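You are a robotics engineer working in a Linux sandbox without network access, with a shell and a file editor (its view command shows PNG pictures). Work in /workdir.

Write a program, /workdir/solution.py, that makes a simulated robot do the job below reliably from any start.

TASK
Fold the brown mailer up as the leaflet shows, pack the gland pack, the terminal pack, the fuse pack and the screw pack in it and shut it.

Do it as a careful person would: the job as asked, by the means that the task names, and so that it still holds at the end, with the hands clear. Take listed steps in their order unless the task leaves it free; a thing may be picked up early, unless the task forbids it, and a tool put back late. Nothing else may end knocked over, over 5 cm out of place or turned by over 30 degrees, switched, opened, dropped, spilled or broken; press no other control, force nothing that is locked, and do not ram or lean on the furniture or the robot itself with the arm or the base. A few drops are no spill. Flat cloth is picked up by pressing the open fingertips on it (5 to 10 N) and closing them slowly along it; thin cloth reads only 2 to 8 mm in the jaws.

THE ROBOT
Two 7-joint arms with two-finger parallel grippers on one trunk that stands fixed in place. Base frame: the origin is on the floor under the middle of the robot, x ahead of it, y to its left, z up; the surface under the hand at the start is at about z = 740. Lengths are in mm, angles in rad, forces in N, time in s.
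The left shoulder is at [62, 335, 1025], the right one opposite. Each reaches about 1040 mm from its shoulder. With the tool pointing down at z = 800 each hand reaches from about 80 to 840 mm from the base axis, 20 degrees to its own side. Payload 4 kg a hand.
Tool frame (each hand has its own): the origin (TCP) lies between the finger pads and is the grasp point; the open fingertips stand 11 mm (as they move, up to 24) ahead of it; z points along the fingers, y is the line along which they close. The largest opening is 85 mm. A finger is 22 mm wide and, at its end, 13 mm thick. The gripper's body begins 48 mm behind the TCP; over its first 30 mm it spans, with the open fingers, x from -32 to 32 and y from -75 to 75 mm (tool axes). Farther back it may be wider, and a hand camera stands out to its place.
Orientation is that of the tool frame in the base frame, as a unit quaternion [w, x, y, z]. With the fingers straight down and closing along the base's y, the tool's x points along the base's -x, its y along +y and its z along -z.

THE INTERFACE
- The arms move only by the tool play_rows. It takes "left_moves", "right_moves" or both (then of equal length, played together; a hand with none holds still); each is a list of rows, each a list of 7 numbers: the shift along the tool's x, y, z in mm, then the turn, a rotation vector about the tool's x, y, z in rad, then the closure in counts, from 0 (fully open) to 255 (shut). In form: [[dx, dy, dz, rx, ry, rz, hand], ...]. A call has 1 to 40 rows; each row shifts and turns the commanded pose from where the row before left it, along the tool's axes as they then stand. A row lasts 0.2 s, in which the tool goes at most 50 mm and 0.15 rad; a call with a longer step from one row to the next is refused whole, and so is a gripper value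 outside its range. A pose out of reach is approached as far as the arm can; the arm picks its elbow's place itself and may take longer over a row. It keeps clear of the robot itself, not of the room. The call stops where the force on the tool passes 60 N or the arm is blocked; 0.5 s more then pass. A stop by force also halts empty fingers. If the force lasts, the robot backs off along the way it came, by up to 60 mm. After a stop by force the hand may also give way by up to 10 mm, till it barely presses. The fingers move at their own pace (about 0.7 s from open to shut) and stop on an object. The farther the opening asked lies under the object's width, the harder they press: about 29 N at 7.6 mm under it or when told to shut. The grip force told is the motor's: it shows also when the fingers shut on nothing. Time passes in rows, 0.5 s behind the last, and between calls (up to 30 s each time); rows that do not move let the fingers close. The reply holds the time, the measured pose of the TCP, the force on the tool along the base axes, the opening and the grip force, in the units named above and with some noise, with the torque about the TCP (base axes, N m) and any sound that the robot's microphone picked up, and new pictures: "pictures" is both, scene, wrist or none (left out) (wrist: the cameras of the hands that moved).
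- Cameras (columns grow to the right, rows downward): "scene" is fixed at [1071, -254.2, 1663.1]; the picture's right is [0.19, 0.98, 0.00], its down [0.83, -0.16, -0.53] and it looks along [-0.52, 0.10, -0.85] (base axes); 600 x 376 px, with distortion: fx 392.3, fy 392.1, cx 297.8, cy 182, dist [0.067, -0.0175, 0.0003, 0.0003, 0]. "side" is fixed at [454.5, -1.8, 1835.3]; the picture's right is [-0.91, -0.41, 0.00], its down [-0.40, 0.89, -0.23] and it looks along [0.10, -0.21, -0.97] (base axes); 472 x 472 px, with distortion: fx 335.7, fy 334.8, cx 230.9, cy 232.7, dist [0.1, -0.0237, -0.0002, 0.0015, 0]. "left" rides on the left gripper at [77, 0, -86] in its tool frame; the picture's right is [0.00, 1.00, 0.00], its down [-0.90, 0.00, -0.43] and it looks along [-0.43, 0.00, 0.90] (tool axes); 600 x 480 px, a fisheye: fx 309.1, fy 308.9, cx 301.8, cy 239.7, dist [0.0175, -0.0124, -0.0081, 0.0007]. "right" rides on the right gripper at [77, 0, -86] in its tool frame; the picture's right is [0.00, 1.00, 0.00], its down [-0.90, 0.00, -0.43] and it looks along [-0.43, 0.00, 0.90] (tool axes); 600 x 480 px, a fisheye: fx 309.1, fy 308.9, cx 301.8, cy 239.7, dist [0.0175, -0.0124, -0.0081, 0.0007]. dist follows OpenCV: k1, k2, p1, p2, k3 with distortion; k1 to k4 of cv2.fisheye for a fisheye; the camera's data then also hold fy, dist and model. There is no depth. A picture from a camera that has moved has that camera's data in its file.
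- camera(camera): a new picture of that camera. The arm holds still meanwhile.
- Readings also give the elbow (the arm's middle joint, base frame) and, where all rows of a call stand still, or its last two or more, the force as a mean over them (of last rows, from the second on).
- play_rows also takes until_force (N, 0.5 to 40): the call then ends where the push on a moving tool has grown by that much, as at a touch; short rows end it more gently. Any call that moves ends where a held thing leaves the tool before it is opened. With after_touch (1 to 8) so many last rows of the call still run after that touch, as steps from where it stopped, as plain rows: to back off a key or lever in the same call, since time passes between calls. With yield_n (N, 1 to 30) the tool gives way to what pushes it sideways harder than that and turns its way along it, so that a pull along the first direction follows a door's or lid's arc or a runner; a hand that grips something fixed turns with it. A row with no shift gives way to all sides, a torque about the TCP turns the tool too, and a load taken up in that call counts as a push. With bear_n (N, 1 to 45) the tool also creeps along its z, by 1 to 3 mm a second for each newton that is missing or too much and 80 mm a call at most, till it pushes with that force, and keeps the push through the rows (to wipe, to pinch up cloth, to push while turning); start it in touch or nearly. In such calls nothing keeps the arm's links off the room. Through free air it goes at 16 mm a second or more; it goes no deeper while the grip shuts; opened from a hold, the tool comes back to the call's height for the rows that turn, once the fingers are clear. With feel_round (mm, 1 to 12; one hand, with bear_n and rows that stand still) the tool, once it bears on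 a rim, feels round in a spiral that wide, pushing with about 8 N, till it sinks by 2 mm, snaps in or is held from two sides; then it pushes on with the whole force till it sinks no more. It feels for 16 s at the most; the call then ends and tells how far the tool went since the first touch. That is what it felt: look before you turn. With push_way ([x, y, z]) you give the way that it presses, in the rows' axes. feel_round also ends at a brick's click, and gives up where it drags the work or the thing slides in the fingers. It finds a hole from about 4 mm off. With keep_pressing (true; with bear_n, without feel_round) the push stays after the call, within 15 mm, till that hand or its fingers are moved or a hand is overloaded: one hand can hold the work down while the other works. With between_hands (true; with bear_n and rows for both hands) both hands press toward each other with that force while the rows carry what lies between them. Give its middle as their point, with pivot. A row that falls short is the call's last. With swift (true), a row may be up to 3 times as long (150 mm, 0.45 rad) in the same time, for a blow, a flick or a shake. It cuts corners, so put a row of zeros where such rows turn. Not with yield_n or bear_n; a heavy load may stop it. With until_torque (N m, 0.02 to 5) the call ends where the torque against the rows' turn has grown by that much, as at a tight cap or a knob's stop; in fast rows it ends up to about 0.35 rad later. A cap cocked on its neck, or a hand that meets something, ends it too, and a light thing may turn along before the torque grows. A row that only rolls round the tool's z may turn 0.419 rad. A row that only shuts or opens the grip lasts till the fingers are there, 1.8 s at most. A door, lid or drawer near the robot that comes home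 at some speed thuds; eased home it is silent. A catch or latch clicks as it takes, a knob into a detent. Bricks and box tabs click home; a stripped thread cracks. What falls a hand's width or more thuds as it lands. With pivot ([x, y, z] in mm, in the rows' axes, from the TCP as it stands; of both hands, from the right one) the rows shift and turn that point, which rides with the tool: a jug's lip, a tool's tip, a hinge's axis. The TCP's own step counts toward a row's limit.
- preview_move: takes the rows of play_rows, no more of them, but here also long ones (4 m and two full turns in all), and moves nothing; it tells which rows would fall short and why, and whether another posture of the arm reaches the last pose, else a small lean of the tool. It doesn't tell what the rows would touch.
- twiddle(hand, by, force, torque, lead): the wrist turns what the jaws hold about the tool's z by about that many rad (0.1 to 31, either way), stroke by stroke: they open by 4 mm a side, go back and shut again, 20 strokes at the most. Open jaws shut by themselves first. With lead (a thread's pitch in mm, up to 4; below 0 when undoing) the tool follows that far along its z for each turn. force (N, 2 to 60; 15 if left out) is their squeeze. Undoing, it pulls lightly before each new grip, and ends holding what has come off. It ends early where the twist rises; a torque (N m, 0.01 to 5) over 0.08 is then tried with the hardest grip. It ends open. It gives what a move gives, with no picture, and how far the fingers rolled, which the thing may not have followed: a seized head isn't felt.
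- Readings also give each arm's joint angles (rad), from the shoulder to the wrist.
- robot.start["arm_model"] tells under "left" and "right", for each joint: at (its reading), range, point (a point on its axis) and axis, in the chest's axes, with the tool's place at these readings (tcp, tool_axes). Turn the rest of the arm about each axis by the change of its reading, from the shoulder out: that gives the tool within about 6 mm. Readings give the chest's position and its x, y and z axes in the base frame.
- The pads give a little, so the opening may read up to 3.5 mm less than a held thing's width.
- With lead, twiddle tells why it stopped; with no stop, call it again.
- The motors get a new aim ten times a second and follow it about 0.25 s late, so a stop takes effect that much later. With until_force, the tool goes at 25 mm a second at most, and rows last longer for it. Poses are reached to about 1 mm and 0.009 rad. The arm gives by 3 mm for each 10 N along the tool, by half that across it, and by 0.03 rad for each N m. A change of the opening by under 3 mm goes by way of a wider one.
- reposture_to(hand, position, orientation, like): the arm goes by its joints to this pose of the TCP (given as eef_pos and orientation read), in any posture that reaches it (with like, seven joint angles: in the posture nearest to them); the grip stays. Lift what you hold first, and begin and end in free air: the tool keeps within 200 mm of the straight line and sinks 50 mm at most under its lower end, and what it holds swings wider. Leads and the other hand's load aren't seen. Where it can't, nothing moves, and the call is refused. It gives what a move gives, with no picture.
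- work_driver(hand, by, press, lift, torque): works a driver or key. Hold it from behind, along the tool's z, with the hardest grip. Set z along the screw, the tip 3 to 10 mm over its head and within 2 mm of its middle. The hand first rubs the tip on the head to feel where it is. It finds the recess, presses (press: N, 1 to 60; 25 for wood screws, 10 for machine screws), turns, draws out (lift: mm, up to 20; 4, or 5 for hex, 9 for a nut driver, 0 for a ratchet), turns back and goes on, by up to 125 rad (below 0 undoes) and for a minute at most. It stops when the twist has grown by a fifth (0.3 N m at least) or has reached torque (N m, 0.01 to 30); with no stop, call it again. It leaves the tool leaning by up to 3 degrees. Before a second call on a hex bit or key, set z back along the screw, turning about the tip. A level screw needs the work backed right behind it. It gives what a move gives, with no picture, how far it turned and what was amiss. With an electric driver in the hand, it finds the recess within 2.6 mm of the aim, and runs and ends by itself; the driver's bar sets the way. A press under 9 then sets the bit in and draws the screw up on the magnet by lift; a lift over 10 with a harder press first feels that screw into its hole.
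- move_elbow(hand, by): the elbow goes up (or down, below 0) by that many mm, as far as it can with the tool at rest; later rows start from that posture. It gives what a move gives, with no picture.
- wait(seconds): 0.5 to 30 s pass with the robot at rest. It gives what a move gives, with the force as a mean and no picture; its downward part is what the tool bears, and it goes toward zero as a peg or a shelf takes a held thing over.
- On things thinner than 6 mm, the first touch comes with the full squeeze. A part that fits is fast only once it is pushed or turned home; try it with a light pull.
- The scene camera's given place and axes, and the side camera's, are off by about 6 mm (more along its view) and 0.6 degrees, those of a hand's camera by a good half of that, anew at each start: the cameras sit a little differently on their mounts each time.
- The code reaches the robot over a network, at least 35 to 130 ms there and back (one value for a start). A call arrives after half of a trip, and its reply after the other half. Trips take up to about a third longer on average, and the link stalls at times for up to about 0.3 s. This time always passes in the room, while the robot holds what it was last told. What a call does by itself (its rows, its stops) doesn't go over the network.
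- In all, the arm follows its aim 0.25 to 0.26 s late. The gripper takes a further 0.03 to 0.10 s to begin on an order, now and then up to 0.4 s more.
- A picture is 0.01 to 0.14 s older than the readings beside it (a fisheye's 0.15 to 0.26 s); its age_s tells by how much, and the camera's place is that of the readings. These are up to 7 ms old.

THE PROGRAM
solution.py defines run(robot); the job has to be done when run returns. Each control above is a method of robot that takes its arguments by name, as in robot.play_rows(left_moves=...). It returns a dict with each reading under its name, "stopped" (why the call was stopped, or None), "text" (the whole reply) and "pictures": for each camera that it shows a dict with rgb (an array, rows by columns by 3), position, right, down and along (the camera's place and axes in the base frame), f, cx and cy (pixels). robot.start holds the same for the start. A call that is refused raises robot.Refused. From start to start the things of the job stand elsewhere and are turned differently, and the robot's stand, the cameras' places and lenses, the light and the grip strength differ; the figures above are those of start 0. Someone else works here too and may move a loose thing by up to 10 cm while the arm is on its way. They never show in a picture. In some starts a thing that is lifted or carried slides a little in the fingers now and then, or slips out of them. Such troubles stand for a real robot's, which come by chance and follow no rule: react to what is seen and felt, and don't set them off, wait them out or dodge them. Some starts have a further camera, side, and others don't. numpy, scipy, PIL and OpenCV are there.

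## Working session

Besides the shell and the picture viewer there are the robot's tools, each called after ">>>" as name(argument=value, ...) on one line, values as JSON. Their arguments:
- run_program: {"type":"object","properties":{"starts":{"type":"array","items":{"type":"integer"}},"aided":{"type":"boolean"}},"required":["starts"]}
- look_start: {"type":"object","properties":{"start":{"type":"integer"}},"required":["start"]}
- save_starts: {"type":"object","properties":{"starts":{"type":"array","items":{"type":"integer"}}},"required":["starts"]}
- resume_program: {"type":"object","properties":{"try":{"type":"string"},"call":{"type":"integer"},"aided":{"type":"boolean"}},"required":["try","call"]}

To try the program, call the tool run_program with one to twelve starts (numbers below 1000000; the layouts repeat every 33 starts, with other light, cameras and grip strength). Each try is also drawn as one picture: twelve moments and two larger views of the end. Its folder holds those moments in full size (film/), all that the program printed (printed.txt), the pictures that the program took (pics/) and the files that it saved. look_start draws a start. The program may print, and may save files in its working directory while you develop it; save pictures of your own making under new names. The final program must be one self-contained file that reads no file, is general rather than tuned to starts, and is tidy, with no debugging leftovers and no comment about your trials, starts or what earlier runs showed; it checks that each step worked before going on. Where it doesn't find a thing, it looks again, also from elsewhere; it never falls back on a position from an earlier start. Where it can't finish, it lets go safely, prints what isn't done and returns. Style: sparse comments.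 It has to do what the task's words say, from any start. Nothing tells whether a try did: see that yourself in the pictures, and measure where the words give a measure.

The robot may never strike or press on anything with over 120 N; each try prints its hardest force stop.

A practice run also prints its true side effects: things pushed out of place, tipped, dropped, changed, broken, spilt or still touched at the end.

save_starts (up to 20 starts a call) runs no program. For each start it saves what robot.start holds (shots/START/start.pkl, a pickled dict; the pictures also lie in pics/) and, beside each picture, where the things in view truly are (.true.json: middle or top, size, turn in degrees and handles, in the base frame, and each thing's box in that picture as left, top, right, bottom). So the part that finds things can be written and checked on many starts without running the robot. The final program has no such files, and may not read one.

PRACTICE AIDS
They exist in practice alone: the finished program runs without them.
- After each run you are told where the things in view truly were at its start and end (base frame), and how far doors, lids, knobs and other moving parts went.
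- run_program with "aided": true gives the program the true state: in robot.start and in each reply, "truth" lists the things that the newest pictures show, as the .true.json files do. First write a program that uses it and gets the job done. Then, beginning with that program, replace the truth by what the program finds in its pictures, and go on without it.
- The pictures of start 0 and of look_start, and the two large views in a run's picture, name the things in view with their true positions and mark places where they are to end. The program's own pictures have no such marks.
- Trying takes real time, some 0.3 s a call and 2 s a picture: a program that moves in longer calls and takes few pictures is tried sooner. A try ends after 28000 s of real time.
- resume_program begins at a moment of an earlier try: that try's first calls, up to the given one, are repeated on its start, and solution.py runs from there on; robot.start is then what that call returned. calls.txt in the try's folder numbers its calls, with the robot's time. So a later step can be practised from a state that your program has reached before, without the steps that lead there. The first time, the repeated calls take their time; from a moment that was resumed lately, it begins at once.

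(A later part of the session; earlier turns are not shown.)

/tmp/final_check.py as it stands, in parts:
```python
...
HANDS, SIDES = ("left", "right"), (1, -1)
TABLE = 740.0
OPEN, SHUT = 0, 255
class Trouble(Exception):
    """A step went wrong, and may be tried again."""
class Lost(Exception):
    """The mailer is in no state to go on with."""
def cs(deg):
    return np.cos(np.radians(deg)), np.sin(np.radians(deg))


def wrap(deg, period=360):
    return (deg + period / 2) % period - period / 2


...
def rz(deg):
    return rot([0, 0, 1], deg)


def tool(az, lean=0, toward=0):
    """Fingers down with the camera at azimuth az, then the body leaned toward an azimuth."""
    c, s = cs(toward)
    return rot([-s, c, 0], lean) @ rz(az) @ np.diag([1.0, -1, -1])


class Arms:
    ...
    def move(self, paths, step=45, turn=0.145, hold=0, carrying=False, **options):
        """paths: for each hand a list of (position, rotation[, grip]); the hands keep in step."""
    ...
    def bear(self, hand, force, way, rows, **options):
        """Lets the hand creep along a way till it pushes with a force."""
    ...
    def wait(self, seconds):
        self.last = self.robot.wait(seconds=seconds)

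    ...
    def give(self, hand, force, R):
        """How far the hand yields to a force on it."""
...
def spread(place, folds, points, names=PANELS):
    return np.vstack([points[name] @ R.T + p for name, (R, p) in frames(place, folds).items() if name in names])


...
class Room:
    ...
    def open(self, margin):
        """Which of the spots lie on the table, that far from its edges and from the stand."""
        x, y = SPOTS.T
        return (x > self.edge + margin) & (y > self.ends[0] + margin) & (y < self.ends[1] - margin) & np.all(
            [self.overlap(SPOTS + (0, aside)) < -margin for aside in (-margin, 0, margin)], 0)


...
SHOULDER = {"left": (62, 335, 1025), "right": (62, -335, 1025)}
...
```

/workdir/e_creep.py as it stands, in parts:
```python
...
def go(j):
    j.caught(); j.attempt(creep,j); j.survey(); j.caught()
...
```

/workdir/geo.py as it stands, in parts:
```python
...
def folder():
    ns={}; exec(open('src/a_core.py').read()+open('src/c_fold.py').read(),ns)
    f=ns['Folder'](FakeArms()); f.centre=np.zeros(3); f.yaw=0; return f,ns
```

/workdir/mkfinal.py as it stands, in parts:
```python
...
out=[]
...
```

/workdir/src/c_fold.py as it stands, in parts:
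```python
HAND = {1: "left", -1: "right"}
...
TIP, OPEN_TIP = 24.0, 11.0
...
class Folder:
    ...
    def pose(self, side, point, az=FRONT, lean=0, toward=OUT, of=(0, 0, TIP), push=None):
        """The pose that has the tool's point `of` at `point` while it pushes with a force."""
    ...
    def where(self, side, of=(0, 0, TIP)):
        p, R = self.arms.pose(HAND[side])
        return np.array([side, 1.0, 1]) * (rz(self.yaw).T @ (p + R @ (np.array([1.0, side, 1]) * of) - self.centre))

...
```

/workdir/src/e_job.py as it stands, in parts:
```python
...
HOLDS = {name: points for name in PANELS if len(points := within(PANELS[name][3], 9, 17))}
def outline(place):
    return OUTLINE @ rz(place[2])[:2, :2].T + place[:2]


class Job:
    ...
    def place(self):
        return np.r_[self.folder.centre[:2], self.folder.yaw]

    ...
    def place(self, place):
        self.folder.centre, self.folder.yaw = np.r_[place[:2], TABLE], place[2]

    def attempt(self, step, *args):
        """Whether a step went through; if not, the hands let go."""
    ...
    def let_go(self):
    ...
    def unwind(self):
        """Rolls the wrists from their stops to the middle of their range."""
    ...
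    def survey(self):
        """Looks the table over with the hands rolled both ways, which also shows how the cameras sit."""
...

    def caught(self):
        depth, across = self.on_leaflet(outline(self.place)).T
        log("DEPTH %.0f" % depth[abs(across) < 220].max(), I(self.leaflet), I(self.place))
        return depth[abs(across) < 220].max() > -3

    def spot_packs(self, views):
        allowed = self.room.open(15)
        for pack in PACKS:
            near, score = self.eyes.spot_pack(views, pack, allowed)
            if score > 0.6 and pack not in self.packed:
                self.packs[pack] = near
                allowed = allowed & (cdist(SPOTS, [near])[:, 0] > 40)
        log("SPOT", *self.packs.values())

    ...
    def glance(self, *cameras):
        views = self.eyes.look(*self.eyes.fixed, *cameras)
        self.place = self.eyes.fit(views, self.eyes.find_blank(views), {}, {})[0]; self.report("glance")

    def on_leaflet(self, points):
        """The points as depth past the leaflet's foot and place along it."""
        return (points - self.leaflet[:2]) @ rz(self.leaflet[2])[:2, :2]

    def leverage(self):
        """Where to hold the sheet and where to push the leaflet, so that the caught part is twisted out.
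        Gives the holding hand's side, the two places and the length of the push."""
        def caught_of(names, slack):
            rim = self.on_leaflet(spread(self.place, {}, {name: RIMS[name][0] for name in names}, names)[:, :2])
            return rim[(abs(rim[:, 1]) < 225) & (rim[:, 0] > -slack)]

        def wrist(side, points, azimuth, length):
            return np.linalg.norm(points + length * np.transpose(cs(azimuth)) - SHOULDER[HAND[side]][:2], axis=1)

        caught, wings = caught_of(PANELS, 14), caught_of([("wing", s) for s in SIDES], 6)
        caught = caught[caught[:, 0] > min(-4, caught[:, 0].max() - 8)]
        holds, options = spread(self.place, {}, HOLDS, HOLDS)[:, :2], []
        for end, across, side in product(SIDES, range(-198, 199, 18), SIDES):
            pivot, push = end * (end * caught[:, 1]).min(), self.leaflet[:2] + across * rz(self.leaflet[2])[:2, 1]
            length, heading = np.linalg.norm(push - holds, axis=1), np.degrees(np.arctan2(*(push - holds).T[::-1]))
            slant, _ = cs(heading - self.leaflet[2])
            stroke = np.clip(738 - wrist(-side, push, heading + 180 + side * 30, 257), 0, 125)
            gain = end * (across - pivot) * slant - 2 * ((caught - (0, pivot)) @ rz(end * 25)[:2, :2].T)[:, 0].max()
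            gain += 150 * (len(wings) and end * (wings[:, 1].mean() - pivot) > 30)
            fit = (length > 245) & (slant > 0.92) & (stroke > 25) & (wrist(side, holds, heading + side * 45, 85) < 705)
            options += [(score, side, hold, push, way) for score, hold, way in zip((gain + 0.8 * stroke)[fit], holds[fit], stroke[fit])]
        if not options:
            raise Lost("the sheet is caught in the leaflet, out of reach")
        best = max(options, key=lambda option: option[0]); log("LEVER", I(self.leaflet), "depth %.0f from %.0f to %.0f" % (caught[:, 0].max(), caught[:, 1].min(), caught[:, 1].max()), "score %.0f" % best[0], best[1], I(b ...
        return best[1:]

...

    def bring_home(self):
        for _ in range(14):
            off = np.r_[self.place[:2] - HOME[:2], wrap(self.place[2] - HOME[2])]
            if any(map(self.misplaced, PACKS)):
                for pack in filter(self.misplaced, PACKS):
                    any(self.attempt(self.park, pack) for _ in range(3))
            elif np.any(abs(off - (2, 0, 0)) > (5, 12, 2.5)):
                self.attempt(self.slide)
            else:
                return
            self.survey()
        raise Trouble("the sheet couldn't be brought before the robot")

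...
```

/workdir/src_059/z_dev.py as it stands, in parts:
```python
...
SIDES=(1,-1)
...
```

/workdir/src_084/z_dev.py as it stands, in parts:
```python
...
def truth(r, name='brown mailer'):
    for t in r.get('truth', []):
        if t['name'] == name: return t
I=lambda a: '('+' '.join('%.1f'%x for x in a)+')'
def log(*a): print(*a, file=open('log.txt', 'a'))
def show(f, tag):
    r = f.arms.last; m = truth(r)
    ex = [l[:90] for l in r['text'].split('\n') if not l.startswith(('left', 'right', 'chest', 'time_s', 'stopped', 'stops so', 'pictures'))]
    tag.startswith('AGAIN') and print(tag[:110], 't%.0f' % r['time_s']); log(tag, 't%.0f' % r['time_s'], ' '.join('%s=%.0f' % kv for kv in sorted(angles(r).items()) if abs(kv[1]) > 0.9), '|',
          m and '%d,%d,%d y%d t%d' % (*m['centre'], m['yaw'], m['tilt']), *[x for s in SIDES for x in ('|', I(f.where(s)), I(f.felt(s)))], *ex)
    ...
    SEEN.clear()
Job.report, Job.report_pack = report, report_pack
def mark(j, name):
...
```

>>> run_program(starts=[6,23,27,28,30], aided=true)

```text
start 6: the program ran to its end; ended at 66 s after 38 calls; force stops 1, the hardest at 60 N; side effects: none; picture: runs/092_start6/film.png
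truly, at the start (base frame, mm): brown mailer middle [611.0, 115.0, 743.0], turned -126.0 degrees; gland pack middle [426.0, 230.0, 751.0], turned -89.0 degrees; brown mailer inside top [614.0, 112.0, 745.0], turned -126.0 degrees; terminal pack middle [630.0, -135.0, 750.0], turned -121.0 degrees; fuse pack middle [439.0, 482.0, 749.0], turned -76.0 degrees; screw pack middle [445.0, -126.0, 749.0], turned 70.0 degrees; brown mailer right inner wall middle [492.0, -51.0, 742.0], turned to 0.1 degrees (shut 90.0, open 0.0); brown mailer right wall top middle [512.0, -24.0, 742.0], turned to 0.2 degrees (shut 90.0, open 0.0); brown mailer right outer wall middle [533.0, 5.0, 742.0], turned to 0.8 degrees (shut 90.0, open 0.0); brown mailer right front ear middle [460.0, 65.0, 742.0], turned to 0.9 degrees (shut 90.0, open 0.0); brown mailer right back ear middle [613.0, -45.0, 742.0], turned to 1.0 degrees (shut 90.0, open 0.0); brown mailer front wall middle [534.0, 170.0, 743.0], turned to 0.0 degrees (shut 90.0, open 0.0); brown mailer left front ear middle [609.0, 274.0, 745.0], turned to -0.4 degrees (shut 90.0, open 0.0); brown mailer right lid wing middle [699.0, -90.0, 742.0], turned to 1.1 degrees (shut 90.0, open 0.0); brown mailer back wall middle [689.0, 59.0, 743.0], turned to -0.1 degrees (shut 90.0, open 0.0); brown mailer left outer wall middle [690.0, 224.0, 745.0], turned to -0.7 degrees (shut 90.0, open 0.0)
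truly, at the end (base frame, mm): brown mailer middle [588.0, 61.0, 743.0], turned -111.0 degrees; gland pack middle [426.0, 230.0, 751.0], turned -89.0 degrees; brown mailer inside top [592.0, 59.0, 744.0], turned -111.0 degrees; terminal pack middle [639.0, -147.0, 750.0], turned -141.0 degrees; fuse pack middle [439.0, 482.0, 749.0], turned -76.0 degrees; screw pack middle [432.0, -156.0, 749.0], turned 61.0 degrees; brown mailer right wall top middle [526.0, -97.0, 741.0], turned to 0.1 degrees (shut 90.0, open 0.0); brown mailer left front ear middle [547.0, 215.0, 744.0], turned to -0.4 degrees (shut 90.0, open 0.0); brown mailer right outer wall middle [539.0, -65.0, 741.0], turned to 0.6 degrees (shut 90.0, open 0.0); brown mailer right inner wall middle [513.0, -129.0, 741.0], turned to 0.1 degrees (shut 90.0, open 0.0); brown mailer right back ear middle [629.0, -93.0, 742.0], turned to 0.8 degrees (shut 90.0, open 0.0); brown mailer left wall top middle [650.0, 219.0, 744.0], turned to -0.2 degrees (shut 90.0, open 0.0); brown mailer left inner wall middle [662.0, 251.0, 744.0], turned to -0.2 degrees (shut 90.0, open 0.0); brown mailer left outer wall middle [637.0, 186.0, 744.0], turned to -0.6 degrees (shut 90.0, open 0.0); brown mailer right front ear middle [453.0, -25.0, 742.0], turned to 0.7 degrees (shut 90.0, open 0.0); brown mailer right lid wing middle [723.0, -117.0, 742.0], turned to 0.9 degrees (shut 90.0, open 0.0)
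truly, parts that move: brown mailer right inner wall turns from 90 (shut) to 0 (open) degrees: 0.1 at the start, 0 to 0.3 on the way, 0.1 at the end; brown mailer right wall top turns from 90 (shut) to 0 (open) degrees: 0.2 at the start, 0 to 0.4 on the way, 0.1 at the end; brown mailer right outer wall turns from 90 (shut) to 0 (open) degrees: 0.8 at the start, 0.4 to 1 on the way, 0.6 at the end; brown mailer right front ear turns from 90 (shut) to 0 (open) degrees: 0.9 at the start, 0.7 to 0.9 on the way, 0.7 at the end; brown mailer right back ear turns from 90 (shut) to 0 (open) degrees: 1 at the start, 0.8 to 1.1 on the way, 0.8 at the end; brown mailer front wall turns from 90 (shut) to 0 (open) degrees: 0 at the start, 0 to 0.3 on the way, 0.2 at the end; brown mailer left front ear turns from 90 (shut) to 0 (open) degrees: -0.4 at the start, -0.4 to -0.3 on the way, -0.4 at the end; brown mailer right lid wing turns from 90 (shut) to 0 (open) degrees: 1.1 at the start, 0.9 to 1.1 on the way, 0.9 at the end
AGAIN stopped in row 6 (left hand): the force on the tool passed its limit at 60 N (the readings are from afte t43
reached creep

start 23: the program ran to its end; ended at 47 s after 33 calls; force stops 1, the hardest at 60 N; side effects: none; picture: runs/092_start23/film.png
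truly, at the start (base frame, mm): brown mailer middle [520.0, -58.0, 742.0], turned -71.0 degrees; gland pack middle [565.0, 323.0, 751.0], turned 124.0 degrees; brown mailer inside top [524.0, -57.0, 744.0], turned -71.0 degrees; terminal pack middle [465.0, -302.0, 750.0], turned 41.0 degrees; fuse pack middle [510.0, 239.0, 749.0], turned -21.0 degrees; screw pack middle [619.0, -413.0, 749.0], turned -49.0 degrees; brown mailer left inner wall middle [453.0, 135.0, 742.0], turned to 0.0 degrees (shut 90.0, open 0.0); brown mailer left wall top middle [464.0, 102.0, 742.0], turned to 0.0 degrees (shut 90.0, open 0.0); brown mailer left back ear middle [567.0, 94.0, 742.0], turned to -0.0 degrees (shut 90.0, open 0.0); brown mailer left outer wall middle [476.0, 69.0, 742.0], turned to 0.2 degrees (shut 90.0, open 0.0); brown mailer right front ear middle [473.0, -211.0, 742.0], turned to -0.0 degrees (shut 90.0, open 0.0); brown mailer right outer wall middle [564.0, -186.0, 742.0], turned to -0.6 degrees (shut 90.0, open 0.0); brown mailer right wall top middle [575.0, -219.0, 742.0], turned to -0.0 degrees (shut 90.0, open 0.0); brown mailer left lid wing middle [663.0, 113.0, 743.0], turned to -0.0 degrees (shut 90.0, open 0.0); brown mailer right inner wall middle [587.0, -251.0, 742.0], turned to 0.2 degrees (shut 90.0, open 0.0); brown mailer left front ear middle [389.0, 33.0, 742.0], turned to 0.5 degrees (shut 90.0, open 0.0)
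truly, at the end (base frame, mm): brown mailer middle [566.0, -68.0, 742.0], turned -75.0 degrees; gland pack middle [565.0, 323.0, 751.0], turned 124.0 degrees; brown mailer inside top [570.0, -67.0, 744.0], turned -75.0 degrees; terminal pack middle [465.0, -302.0, 750.0], turned 41.0 degrees; fuse pack middle [510.0, 239.0, 749.0], turned -21.0 degrees; screw pack middle [619.0, -413.0, 749.0], turned -49.0 degrees; brown mailer left inner wall middle [514.0, 129.0, 742.0], turned to 0.2 degrees (shut 90.0, open 0.0); brown mailer right front ear middle [507.0, -216.0, 743.0], turned to -0.1 degrees (shut 90.0, open 0.0); brown mailer left wall top middle [523.0, 96.0, 742.0], turned to 0.1 degrees (shut 90.0, open 0.0); brown mailer left outer wall middle [532.0, 62.0, 742.0], turned to 0.4 degrees (shut 90.0, open 0.0); brown mailer right wall top middle [609.0, -232.0, 742.0], turned to -0.1 degrees (shut 90.0, open 0.0); brown mailer right outer wall middle [600.0, -199.0, 743.0], turned to -0.7 degrees (shut 90.0, open 0.0); brown mailer right inner wall middle [618.0, -266.0, 742.0], turned to 0.1 degrees (shut 90.0, open 0.0); brown mailer left back ear middle [624.0, 80.0, 742.0], turned to 0.5 degrees (shut 90.0, open 0.0); brown mailer left front ear middle [442.0, 32.0, 742.0], turned to 0.5 degrees (shut 90.0, open 0.0); brown mailer front wall middle [474.0, -92.0, 742.0], turned to 0.2 degrees (shut 90.0, open 0.0)
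truly, parts that move: brown mailer left inner wall turns from 90 (shut) to 0 (open) degrees: 0 at the start, 0 to 0.2 on the way, 0.2 at the end; brown mailer left wall top turns from 90 (shut) to 0 (open) degrees: 0 at the start, 0 to 0.1 on the way, 0.1 at the end; brown mailer left back ear turns from 90 (shut) to 0 (open) degrees: -0 at the start, -0 to 0.5 on the way, 0.5 at the end; brown mailer left outer wall turns from 90 (shut) to 0 (open) degrees: 0.2 at the start, 0.2 to 0.5 on the way, 0.4 at the end; brown mailer right front ear turns from 90 (shut) to 0 (open) degrees: -0 at the start, -0.1 to -0 on the way, -0.1 at the end; brown mailer right outer wall turns from 90 (shut) to 0 (open) degrees: -0.6 at the start, -0.7 to -0.3 on the way, -0.7 at the end; brown mailer right wall top turns from 90 (shut) to 0 (open) degrees: -0 at the start, -0.2 to -0 on the way, -0.1 at the end; brown mailer left lid wing turns from 90 (shut) to 0 (open) degrees: -0 at the start, -0 to -0 on the way, -0 at the end
AGAIN stopped in row 5 (right hand): the force on the tool passed its limit at 60 N (the readings are from aft t32
reached creep

start 27: the program ran to its end; ended at 67 s after 39 calls; force stops 1, the hardest at 60 N; side effects: none; picture: runs/092_start27/film.png
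truly, at the start (base frame, mm): brown mailer middle [547.0, -57.0, 743.0], turned -90.0 degrees; gland pack middle [604.0, 294.0, 751.0], turned 175.0 degrees; brown mailer inside top [551.0, -57.0, 745.0], turned -90.0 degrees; terminal pack middle [488.0, -362.0, 750.0], turned -124.0 degrees; fuse pack middle [445.0, 258.0, 749.0], turned 66.0 degrees; screw pack middle [406.0, -283.0, 749.0], turned -104.0 degrees; brown mailer right outer wall middle [548.0, -192.0, 744.0], turned to -0.6 degrees (shut 90.0, open 0.0); brown mailer right wall top middle [548.0, -227.0, 744.0], turned to -0.0 degrees (shut 90.0, open 0.0); brown mailer right front ear middle [453.0, -186.0, 743.0], turned to -0.0 degrees (shut 90.0, open 0.0); brown mailer right inner wall middle [548.0, -261.0, 743.0], turned to -0.0 degrees (shut 90.0, open 0.0); brown mailer right back ear middle [642.0, -185.0, 745.0], turned to -0.0 degrees (shut 90.0, open 0.0); brown mailer front wall middle [452.0, -57.0, 742.0], turned to 0.0 degrees (shut 90.0, open 0.0); brown mailer left front ear middle [452.0, 71.0, 742.0], turned to 0.3 degrees (shut 90.0, open 0.0); brown mailer back wall middle [643.0, -56.0, 744.0], turned to -0.0 degrees (shut 90.0, open 0.0); brown mailer left inner wall middle [546.0, 147.0, 742.0], turned to 0.0 degrees (shut 90.0, open 0.0); brown mailer left wall top middle [546.0, 113.0, 742.0], turned to 0.0 degrees (shut 90.0, open 0.0)
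truly, at the end (base frame, mm): brown mailer middle [711.0, -78.0, 742.0], turned -88.0 degrees; gland pack middle [604.0, 294.0, 751.0], turned 175.0 degrees; brown mailer inside top [715.0, -78.0, 743.0], turned -88.0 degrees; terminal pack middle [488.0, -362.0, 750.0], turned -124.0 degrees; fuse pack middle [445.0, 258.0, 749.0], turned 66.0 degrees; screw pack middle [406.0, -283.0, 749.0], turned -104.0 degrees; brown mailer right front ear middle [622.0, -210.0, 742.0], turned to 0.2 degrees (shut 90.0, open 0.0); brown mailer left front ear middle [613.0, 47.0, 742.0], turned to 0.1 degrees (shut 90.0, open 0.0); brown mailer left inner wall middle [704.0, 126.0, 742.0], turned to 0.2 degrees (shut 90.0, open 0.0); brown mailer left wall top middle [705.0, 91.0, 742.0], turned to -0.1 degrees (shut 90.0, open 0.0); brown mailer front wall middle [616.0, -82.0, 742.0], turned to 0.1 degrees (shut 90.0, open 0.0); brown mailer right wall top middle [717.0, -248.0, 742.0], turned to 0.0 degrees (shut 90.0, open 0.0); brown mailer right outer wall middle [716.0, -213.0, 741.0], turned to 0.1 degrees (shut 90.0, open 0.0); brown mailer right inner wall middle [719.0, -283.0, 742.0], turned to 0.1 degrees (shut 90.0, open 0.0); brown mailer left outer wall middle [706.0, 56.0, 742.0], turned to 0.1 degrees (shut 90.0, open 0.0); brown mailer right back ear middle [810.0, -204.0, 742.0], turned to 0.2 degrees (shut 90.0, open 0.0)
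truly, parts that move: brown mailer right outer wall turns from 90 (shut) to 0 (open) degrees: -0.6 at the start, -0.6 to 0.3 on the way, 0.1 at the end; brown mailer right wall top turns from 90 (shut) to 0 (open) degrees: -0 at the start, -0.1 to 0.1 on the way, 0 at the end; brown mailer right front ear turns from 90 (shut) to 0 (open) degrees: -0 at the start, -0 to 0.4 on the way, 0.2 at the end; brown mailer right inner wall turns from 90 (shut) to 0 (open) degrees: -0 at the start, -0 to 0.1 on the way, 0.1 at the end; brown mailer right back ear turns from 90 (shut) to 0 (open) degrees: -0 at the start, -0 to 0.3 on the way, 0.2 at the end; brown mailer front wall turns from 90 (shut) to 0 (open) degrees: 0 at the start, 0 to 1.7 on the way, 0.1 at the end; brown mailer left front ear turns from 90 (shut) to 0 (open) degrees: 0.3 at the start, 0.1 to 0.3 on the way, 0.1 at the end; brown mailer back wall turns from 90 (shut) to 0 (open) degrees: -0 at the start, -1.2 to 4.5 on the way, 0.2 at the end
AGAIN stopped in row 4 (left hand): the force on the tool passed its limit at 60 N (the readings are from afte t45
reached creep

start 28: the program ran to its end; ended at 59 s after 37 calls; force stops 1, the hardest at 60 N; side effects: none; picture: runs/092_start28/film.png
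truly, at the start (base frame, mm): brown mailer middle [580.0, -213.0, 741.0], turned -112.0 degrees; gland pack middle [395.0, 201.0, 751.0], turned 164.0 degrees; brown mailer inside top [583.0, -215.0, 743.0], turned -112.0 degrees; terminal pack middle [368.0, -247.0, 750.0], turned 45.0 degrees; fuse pack middle [465.0, 38.0, 749.0], turned 68.0 degrees; screw pack middle [345.0, -162.0, 749.0], turned 96.0 degrees; brown mailer right front ear middle [444.0, -297.0, 742.0], turned to 0.0 degrees (shut 90.0, open 0.0); brown mailer right outer wall middle [529.0, -338.0, 742.0], turned to 0.0 degrees (shut 90.0, open 0.0); brown mailer right wall top middle [515.0, -371.0, 742.0], turned to 0.0 degrees (shut 90.0, open 0.0); brown mailer right inner wall middle [502.0, -402.0, 742.0], turned to 0.0 degrees (shut 90.0, open 0.0); brown mailer front wall middle [491.0, -177.0, 742.0], turned to 0.0 degrees (shut 90.0, open 0.0); brown mailer right back ear middle [618.0, -368.0, 742.0], turned to -0.0 degrees (shut 90.0, open 0.0); brown mailer left front ear middle [541.0, -59.0, 742.0], turned to -0.0 degrees (shut 90.0, open 0.0); brown mailer back wall middle [668.0, -249.0, 742.0], turned to 0.6 degrees (shut 90.0, open 0.0); brown mailer left inner wall middle [657.0, -24.0, 742.0], turned to -0.0 degrees (shut 90.0, open 0.0); brown mailer left wall top middle [644.0, -56.0, 742.0], turned to -0.0 degrees (shut 90.0, open 0.0)
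truly, at the end (base frame, mm): brown mailer middle [590.0, -219.0, 742.0], turned -111.0 degrees; gland pack middle [395.0, 201.0, 751.0], turned 164.0 degrees; brown mailer inside top [593.0, -221.0, 743.0], turned -111.0 degrees; terminal pack middle [368.0, -247.0, 750.0], turned 45.0 degrees; fuse pack middle [465.0, 38.0, 749.0], turned 68.0 degrees; screw pack middle [345.0, -162.0, 749.0], turned 96.0 degrees; brown mailer right outer wall middle [541.0, -345.0, 742.0], turned to 0.0 degrees (shut 90.0, open 0.0); brown mailer front wall middle [501.0, -185.0, 742.0], turned to 0.3 degrees (shut 90.0, open 0.0); brown mailer right front ear middle [455.0, -305.0, 742.0], turned to 0.0 degrees (shut 90.0, open 0.0); brown mailer right wall top middle [528.0, -377.0, 742.0], turned to -0.0 degrees (shut 90.0, open 0.0); brown mailer back wall middle [679.0, -254.0, 741.0], turned to -0.0 degrees (shut 90.0, open 0.0); brown mailer right back ear middle [631.0, -373.0, 742.0], turned to 0.0 degrees (shut 90.0, open 0.0); brown mailer right inner wall middle [516.0, -409.0, 742.0], turned to -0.0 degrees (shut 90.0, open 0.0); brown mailer left inner wall middle [664.0, -29.0, 742.0], turned to -0.0 degrees (shut 90.0, open 0.0); brown mailer left front ear middle [549.0, -65.0, 742.0], turned to 0.0 degrees (shut 90.0, open 0.0); brown mailer left outer wall middle [639.0, -93.0, 742.0], turned to 0.0 degrees (shut 90.0, open 0.0)
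truly, parts that move: brown mailer right front ear turns from 90 (shut) to 0 (open) degrees: 0 at the start, 0 to 0 on the way, 0 at the end; brown mailer right outer wall turns from 90 (shut) to 0 (open) degrees: 0 at the start, 0 to 0.1 on the way, 0 at the end; brown mailer right wall top turns from 90 (shut) to 0 (open) degrees: 0 at the start, 0 to 0 on the way, -0 at the end; brown mailer right inner wall turns from 90 (shut) to 0 (open) degrees: 0 at the start, 0 to 0 on the way, -0 at the end; brown mailer front wall turns from 90 (shut) to 0 (open) degrees: 0 at the start, 0 to 0.3 on the way, 0.3 at the end; brown mailer right back ear turns from 90 (shut) to 0 (open) degrees: -0 at the start, -0 to -0 on the way, 0 at the end; brown mailer left front ear turns from 90 (shut) to 0 (open) degrees: -0 at the start, -0 to -0 on the way, 0 at the end; brown mailer back wall turns from 90 (shut) to 0 (open) degrees: 0.6 at the start, -0 to 0.6 on the way, -0 at the end
AGAIN stopped in row 6 (left hand): the force on the tool passed its limit at 60 N (the readings are from afte t39
reached creep

start 30: the program ran to its end; ended at 339 s after 60 calls; force stops 0; side effects: none; picture: runs/092_start30/film.png
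truly, at the start (base frame, mm): brown mailer middle [580.0, -104.0, 742.0], turned -107.0 degrees; gland pack middle [351.0, 262.0, 751.0], turned 119.0 degrees; brown mailer inside top [584.0, -105.0, 744.0], turned -107.0 degrees; terminal pack middle [586.0, -457.0, 750.0], turned -147.0 degrees; fuse pack middle [495.0, 255.0, 749.0], turned 150.0 degrees; screw pack middle [395.0, 32.0, 749.0], turned -33.0 degrees; brown mailer left front ear middle [527.0, 47.0, 742.0], turned to 0.2 degrees (shut 90.0, open 0.0); brown mailer left inner wall middle [639.0, 91.0, 742.0], turned to 0.0 degrees (shut 90.0, open 0.0); brown mailer left wall top middle [629.0, 59.0, 742.0], turned to 0.0 degrees (shut 90.0, open 0.0); brown mailer right inner wall middle [520.0, -299.0, 743.0], turned to -0.0 degrees (shut 90.0, open 0.0); brown mailer left outer wall middle [619.0, 25.0, 742.0], turned to 0.1 degrees (shut 90.0, open 0.0); brown mailer right wall top middle [530.0, -266.0, 743.0], turned to -0.0 degrees (shut 90.0, open 0.0); brown mailer right front ear middle [452.0, -199.0, 742.0], turned to -0.0 degrees (shut 90.0, open 0.0); brown mailer right outer wall middle [541.0, -233.0, 743.0], turned to -0.1 degrees (shut 90.0, open 0.0); brown mailer right back ear middle [633.0, -254.0, 743.0], turned to -0.0 degrees (shut 90.0, open 0.0); brown mailer front wall middle [489.0, -76.0, 742.0], turned to 0.0 degrees (shut 90.0, open 0.0)
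truly, at the end (base frame, mm): brown mailer middle [610.0, -104.0, 742.0], turned -104.0 degrees; gland pack middle [351.0, 262.0, 751.0], turned 119.0 degrees; brown mailer inside top [614.0, -105.0, 744.0], turned -104.0 degrees; terminal pack middle [586.0, -457.0, 750.0], turned -147.0 degrees; fuse pack middle [495.0, 255.0, 749.0], turned 150.0 degrees; screw pack middle [395.0, 32.0, 749.0], turned -33.0 degrees; brown mailer right wall top middle [570.0, -269.0, 743.0], turned to -0.0 degrees (shut 90.0, open 0.0); brown mailer right inner wall middle [562.0, -303.0, 744.0], turned to -0.0 degrees (shut 90.0, open 0.0); brown mailer right outer wall middle [578.0, -235.0, 743.0], turned to 0.0 degrees (shut 90.0, open 0.0); brown mailer left front ear middle [549.0, 43.0, 742.0], turned to 0.3 degrees (shut 90.0, open 0.0); brown mailer right front ear middle [488.0, -207.0, 743.0], turned to 0.0 degrees (shut 90.0, open 0.0); brown mailer left inner wall middle [659.0, 94.0, 742.0], turned to -0.0 degrees (shut 90.0, open 0.0); brown mailer left wall top middle [651.0, 61.0, 742.0], turned to -0.0 degrees (shut 90.0, open 0.0); brown mailer right back ear middle [672.0, -252.0, 744.0], turned to -0.0 degrees (shut 90.0, open 0.0); brown mailer left outer wall middle [642.0, 27.0, 742.0], turned to 0.3 degrees (shut 90.0, open 0.0); brown mailer front wall middle [518.0, -82.0, 742.0], turned to 0.2 degrees (shut 90.0, open 0.0)
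truly, parts that move: brown mailer left front ear turns from 90 (shut) to 0 (open) degrees: 0.2 at the start, 0.2 to 0.3 on the way, 0.3 at the end; brown mailer left inner wall turns from 90 (shut) to 0 (open) degrees: 0 at the start, 0 to 0 on the way, -0 at the end; brown mailer left wall top turns from 90 (shut) to 0 (open) degrees: 0 at the start, 0 to 0 on the way, -0 at the end; brown mailer right inner wall turns from 90 (shut) to 0 (open) degrees: -0 at the start, -0 to -0 on the way, -0 at the end; brown mailer left outer wall turns from 90 (shut) to 0 (open) degrees: 0.1 at the start, 0.1 to 0.3 on the way, 0.3 at the end; brown mailer right wall top turns from 90 (shut) to 0 (open) degrees: -0 at the start, -0 to -0 on the way, -0 at the end; brown mailer right front ear turns from 90 (shut) to 0 (open) degrees: -0 at the start, -0 to -0 on the way, 0 at the end; brown mailer right outer wall turns from 90 (shut) to 0 (open) degrees: -0.1 at the start, -0.1 to 0.1 on the way, 0 at the end
reached creep
```

```bash
cd /workdir && for d in runs/092_*; do echo == $d; grep -vE "^(SEE|ROOM|SPOT|--)" $d/log.txt | cut -c1-190; done
```

```text
== runs/092_start23
DEPTH 54 (754.6 -121.5 -13.3) (518.0 -54.0 288.0)
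DEPTH 53 (754.6 -121.5 -13.3) (516.9 -53.5 287.9)
AGAIN stopped in row 5 (right hand): the force on the tool passed its limit at 60 N (the readings are from after the stop); the commanded pose is now the measured one t32  | 518,-50,742 y-75
DEPTH 63 (791.9 -151.5 -12.3) (560.0 -66.0 284.0)
DEPTH 63 (791.9 -151.5 -12.3) (561.2 -65.5 284.6)
== runs/092_start27
DEPTH 65 (787.0 -90.0 1.8) (542.0 -60.0 272.0)
DEPTH 66 (787.0 -90.0 1.8) (542.5 -57.4 270.3)
CREEP 1 (495.4 -46.7) (779.9 -47.5) mid 36
ramp 12 t42 push 4.3 hold 3.0 (0.2 0.0 -0.3) (-8.6 8.2 44.9) ([546.0, -58.0, 741.0], -89.0)
ramp 12 t44 push 20.2 hold 4.1 (-4.9 -0.8 1.0) (-7.3 7.6 43.8) ([547.0, -59.0, 742.0], -89.0)
AGAIN stopped in row 4 (left hand): the force on the tool passed its limit at 60 N (the readings are from after the stop); the commanded pose is now the measured one t45 L=3 rLW=-2 | 552,-63
DEPTH 57 (962.0 -77.2 2.0) (710.0 -72.0 272.0)
DEPTH 56 (962.0 -77.2 2.0) (709.3 -70.5 271.9)
== runs/092_start28
DEPTH 10 (806.6 13.5 9.8) (584.0 -216.0 248.0)
DEPTH 8 (806.6 13.5 9.8) (581.9 -214.4 247.7)
CREEP 1 (547.2 -189.0) (839.1 -171.9) mid -190
AGAIN stopped in row 6 (left hand): the force on the tool passed its limit at 60 N (the readings are from after the stop); the commanded pose is now the measured one t39 L=3 lLW=2 | 584,-216
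DEPTH 11 (811.4 0.0 10.2) (590.0 -222.0 248.0)
DEPTH 13 (811.4 0.0 10.2) (591.8 -220.7 248.6)
== runs/092_start30
DEPTH 52 (855.0 -33.8 -5.2) (584.0 -102.0 252.0)
DEPTH 48 (855.0 -33.8 -5.2) (579.4 -106.2 252.5)
CREEP 1 (560.1 -116.1) (843.9 -149.9) mid -122
ramp 12 t40 push 7.7 hold -0.2 (0.1 0.0 -0.1) (-12.9 11.1 43.9) ([581.0, -105.0, 741.0], -107.0)
ramp 12 t42 push 16.0 hold 4.1 (-7.6 -0.6 2.8) (-7.5 7.4 42.2) ([586.0, -107.0, 741.0], -106.0)
ramp 20 t44 push 22.5 hold 8.6 (-15.9 0.4 5.0) (-1.2 3.9 42.0) ([590.0, -109.0, 741.0], -105.0)
ramp 27 t45 push 28.6 hold 13.6 (-23.7 1.1 7.0) (5.2 1.5 42.4) ([596.0, -110.0, 741.0], -105.0)
ramp 32 t47 push 33.3 hold 17.3 (-29.7 1.4 8.0) (10.8 -0.6 42.3) ([599.0, -110.0, 741.0], -104.0)
ramp 36 t49 push 36.3 hold 19.9 (-34.5 1.4 9.9) (14.3 -1.9 42.4) ([602.0, -110.0, 741.0], -104.0)
ramp 38 t51 push 39.1 hold 21.4 (-37.2 1.6 10.6) (17.0 -2.6 42.9) ([604.0, -110.0, 741.0], -104.0)
ramp 38 t52 push 39.9 hold 21.8 (-38.3 1.6 11.4) (18.1 -3.0 42.9) ([605.0, -110.0, 741.0], -104.0)
bear t55 push 40.6 hold 22.3 (-39.0 1.6 11.9) (18.4 -2.6 43.2) ([605.0, -110.0, 741.0], -104.0)
wait t86 push 45.7 hold 23.3 (-33.6 3.6 9.3) (19.3 -3.0 43.1) ([606.0, -110.0, 741.0], -104.0)
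bear t88 push 46.2 hold 23.4 (-38.0 2.6 11.6) (20.2 -3.4 42.7) ([607.0, -110.0, 741.0], -104.0)
wait t119 push 51.2 hold 24.1 (-34.6 3.8 9.7) (20.8 -3.5 42.4) ([608.0, -110.0, 741.0], -104.0)
bear t122 push 51.8 hold 24.3 (-37.9 2.7 11.4) (20.6 -2.5 43.5) ([608.0, -110.0, 741.0], -104.0)
wait t152 push 56.9 hold 25.2 (-34.9 4.0 9.6) (21.3 -3.1 43.5) ([609.0, -110.0, 741.0], -103.0)
bear t155 push 57.5 hold 25.3 (-37.7 3.0 11.5) (22.1 -3.7 42.9) ([609.0, -110.0, 741.0], -103.0)
wait t185 push 62.4 hold 25.9 (-35.9 3.8 10.4) (22.8 -3.7 42.8) ([610.0, -110.0, 741.0], -103.0)
bear t188 push 63.4 hold 25.9 (-38.1 3.2 12.1) (23.3 -3.9 42.6) ([610.0, -110.0, 741.0], -103.0)
wait t218 push 68.0 hold 26.2 (-35.2 4.4 10.2) (23.6 -3.8 42.6) ([611.0, -109.0, 741.0], -103.0)
bear t221 push 68.9 hold 26.3 (-38.1 3.4 12.2) (23.8 -3.8 42.2) ([611.0, -109.0, 741.0], -103.0)
wait t252 push 73.6 hold 26.3 (-35.7 4.4 10.6) (23.9 -3.5 42.9) ([612.0, -109.0, 741.0], -103.0)
bear t254 push 74.5 hold 26.4 (-37.8 3.6 12.1) (24.2 -3.1 43.4) ([612.0, -109.0, 741.0], -103.0)
wait t285 push 76.7 hold 25.7 (-36.3 4.6 11.5) (23.5 -2.8 43.9) ([611.0, -109.0, 741.0], -103.0)
bear t287 push 77.0 hold 25.6 (-38.1 4.1 12.8) (22.5 -2.0 44.5) ([611.0, -109.0, 741.0], -103.0)
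wait t318 push 79.0 hold 24.2 (-37.6 4.9 13.1) (21.2 -1.2 45.0) ([610.0, -108.0, 741.0], -103.0)
DEPTH 11 (936.0 -32.2 -12.0) (614.0 -108.0 256.0)
DEPTH 7 (936.0 -32.2 -12.0) (610.3 -106.5 255.8)
== runs/092_start6
DEPTH 24 (857.0 52.5 7.8) (584.0 96.0 240.0)
DEPTH 25 (857.0 52.5 7.8) (583.5 87.3 241.7)
CREEP 1 (576.8 -6.3) (859.0 17.9) mid -44
ramp 12 t41 push 5.0 hold 6.2 (-1.3 -0.6 0.4) (-5.2 4.8 45.2) ([575.0, 78.0, 742.0], -116.0)
AGAIN stopped in row 6 (left hand): the force on the tool passed its limit at 60 N (the readings are from after the stop); the commanded pose is now the measured one t43 T=1 lLW=-1 | 579,78,
DEPTH 37 (857.5 56.2 10.2) (590.0 66.0 248.0)
DEPTH 35 (857.5 56.2 10.2) (587.5 61.0 248.8)
```

```bash
cd /workdir && cp -r src src_092 && python3 - <<'E'
import re
s=open('src/e_job.py').read()
a=s.index('    def leverage(self):'); b=s.index('    def bring_home(self):')
new='''    def purchase(self):
        """The holding hand's side, where it pins the sheet and where the other pushes the leaflet, in line with the caught part."""
        def wrist(side, points, azimuth, length):
            return np.linalg.norm(points + length * np.transpose(cs(azimuth)) - SHOULDER[HAND[side]][:2], axis=1)

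        depth, across = self.under_leaflet()
        across = np.clip(np.average(across, weights=np.maximum(depth - min(0, depth.max() - 6), 0) ** 0.5), -196, 196)
        push, holds, options = self.leaflet[:2] + across * rz(self.leaflet[2])[:2, 1], spread(self.place, {}, HOLDS, HOLDS)[:, :2], []
        length, heading = np.linalg.norm(push - holds, axis=1), np.degrees(np.arctan2(*(push - holds).T[::-1]))
        for side in SIDES:
            slant = wrap(heading - self.leaflet[2])
            cost = abs(slant) + 0.05 * abs(length - 330) + 0.2 * np.maximum(wrist(-side, push, heading + 180 + side * 30, 257) - 620, 0) - 0.02 * side * holds[:, 1]
            fit = (length > 245) & (abs(slant) < 25) & (wrist(side, holds, heading + side * 45, 85) < 705)
            options += [(score, side, hold) for score, hold in zip(cost[fit], holds[fit])]
        if not options:
            raise Lost("the sheet is caught in the leaflet, out of reach")
        best = min(options, key=lambda option: option[0]); log("PURCHASE across %.0f cost %.0f" % (across, best[0]), best[1], I(best[2]), I(push))
        return *best[1:], push

    def draw_out(self):
        """Pins the sheet down and pushes lightly on the leaflet's foot; under a steady push the flap creeps out."""
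        arms, (side, hold, push) = self.arms, self.purchase()
        holder, pusher, heading = HAND[side], HAND[-side], np.degrees(np.arctan2(*(push - hold)[::-1]))
        way, aside = rz(heading)[:, 0], -side * rz(heading)[:, 1]

        def holding(height, force=(0, 0, 0)):
            R = tool(heading + side * 50, 16, heading + side * 45)
            return np.r_[hold, TABLE + height] - R @ (11, 0, TIP) + arms.give(holder, np.array(force), R), R, SHUT

        def pushing(by, height=38, out=0):
            R = tool(heading + side * 25, 56, heading + 180 + side * 30)
            return np.r_[push, TABLE + height] + by * way + out * aside - R[:, 2] * TIP, R, SHUT

        arms.move({holder: [holding(110)], pusher: [(np.array([540.0, push[1] - side * 250, 980]), tool(0), OPEN)]}, hold=1)
        x, y, yaw = self.place
        self.glance(*HANDS)
        hold, push = (self.place[:2] + rz(self.place[2] - yaw)[:2, :2] @ (point - (x, y)) for point in (hold, push))
        arms.go(holder, holding(15))
        arms.go(holder, holding(4, (0, 0, -10)), step=10)
        arms.bear(holder, 30, (0, 0, -1), 5, keep_pressing=True); self.folder.show("held")
        arms.go(pusher, pushing(-60, 110, out=60), pushing(-15))
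        for force in (12, 12, 17, 21, 23):
            arms.bear(pusher, force, way + (0, 0, 0.1), 6); self.report_push(pusher, holder, way, pushing(0)[0], holding(3)[0])
        for _ in range(20):
            arms.bear(pusher, 24, way + (0, 0, 0.1), 4)
            arms.wait(15); self.report_push(pusher, holder, way, pushing(0)[0], holding(3)[0])
            if way @ arms.force(pusher) > -8 or way @ (arms.pose(pusher)[0] - pushing(0)[0]) > self.under_leaflet()[0].max() + 65:
                break
        self.let_go()

    def free_sheet(self):
        self.unwind()
        self.survey()
        for _ in range(3):
            if self.caught():
                self.attempt(self.draw_out)
                self.survey()
        if self.caught():
            raise Trouble("the sheet is stuck fast under the leaflet")

'''
s=s[:a]+new+s[b:]
old=s[s.index('    def caught(self):'):s.index('    def spot_packs(self')]
s=s.replace(old,'''    def under_leaflet(self):
        """The sheet's outline along the leaflet: how far it lies past the foot, and where."""
        points = (outline(self.place) - self.leaflet[:2]) @ rz(self.leaflet[2])[:2, :2]
        return np.vstack([points[abs(points[:, 1]) < 215], (-99, 0)]).T

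    def caught(self):
        log("DEPTH %.0f" % self.under_leaflet()[0].max(), I(self.leaflet), I(self.place), 't%.0f' % self.arms.last['time_s'])
        return self.under_leaflet()[0].max() > -2

''')
old=s[s.index('    def on_leaflet(self'):s.index('    def purchase(self')]
s=s.replace(old,'')
open('src/e_job.py','w').write(s)
z=open('src/z_dev.py').read()
z=z.replace("Job.report, Job.report_pack = report, report_pack","""def report_push(j, pusher, holder, way, p0, h0):
    a = j.arms; m = truth(a.last)
    log('push t%.0f at %.1f hold %.1f' % (a.last['time_s'], way @ (a.pose(pusher)[0] - p0), way @ (a.pose(holder)[0] - h0)), 'F%.0f,%.0f H%.0f,%.0f' % (-way @ a.force(pusher), a.force(pusher)[2], way @ a.force(holder), a.force(holder)[2]), m and '%d,%d y%d' % (*m['centre'][:2], m['yaw']))
Job.report, Job.report_pack, Job.report_push = report, report_pack, report_push""")
open('src/z_dev.py','w').write(z)
E
cat mkfinal.py | head -40; python3 mk.py stop=home
```

```text
import re,glob,sys
src=''.join(open(f).read() for f in sorted(glob.glob('src/[a-y]*.py')))
dbg=r'(?:self\.show|self\.folder\.show|folder\.show|self\.report|self\.report_pack|log)\('
out=[]
for l in src.split('\n'):
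    if re.match(r'\s*'+dbg,l) or re.match(r'\s*self\.debug =',l) or l.startswith('FACES ='): continue
    out.append(re.sub(r'; '+dbg+'.*$','',l))
src='\n'.join(out)
src=re.sub(r'except Trouble as trouble:\n(?![^\n]*trouble)','except Trouble:\n',src)
src='"""Folds the mailer, packs it and shuts it."""\n'+src
for w in ('show(','report',' log(','truth','debug',' I('): assert w not in src,w
compile(src,'solution.py','exec'); open(sys.argv[1] if len(sys.argv)>1 else 'solution.py','w').write(src); print(len(src.split('\n')),'lines')
```

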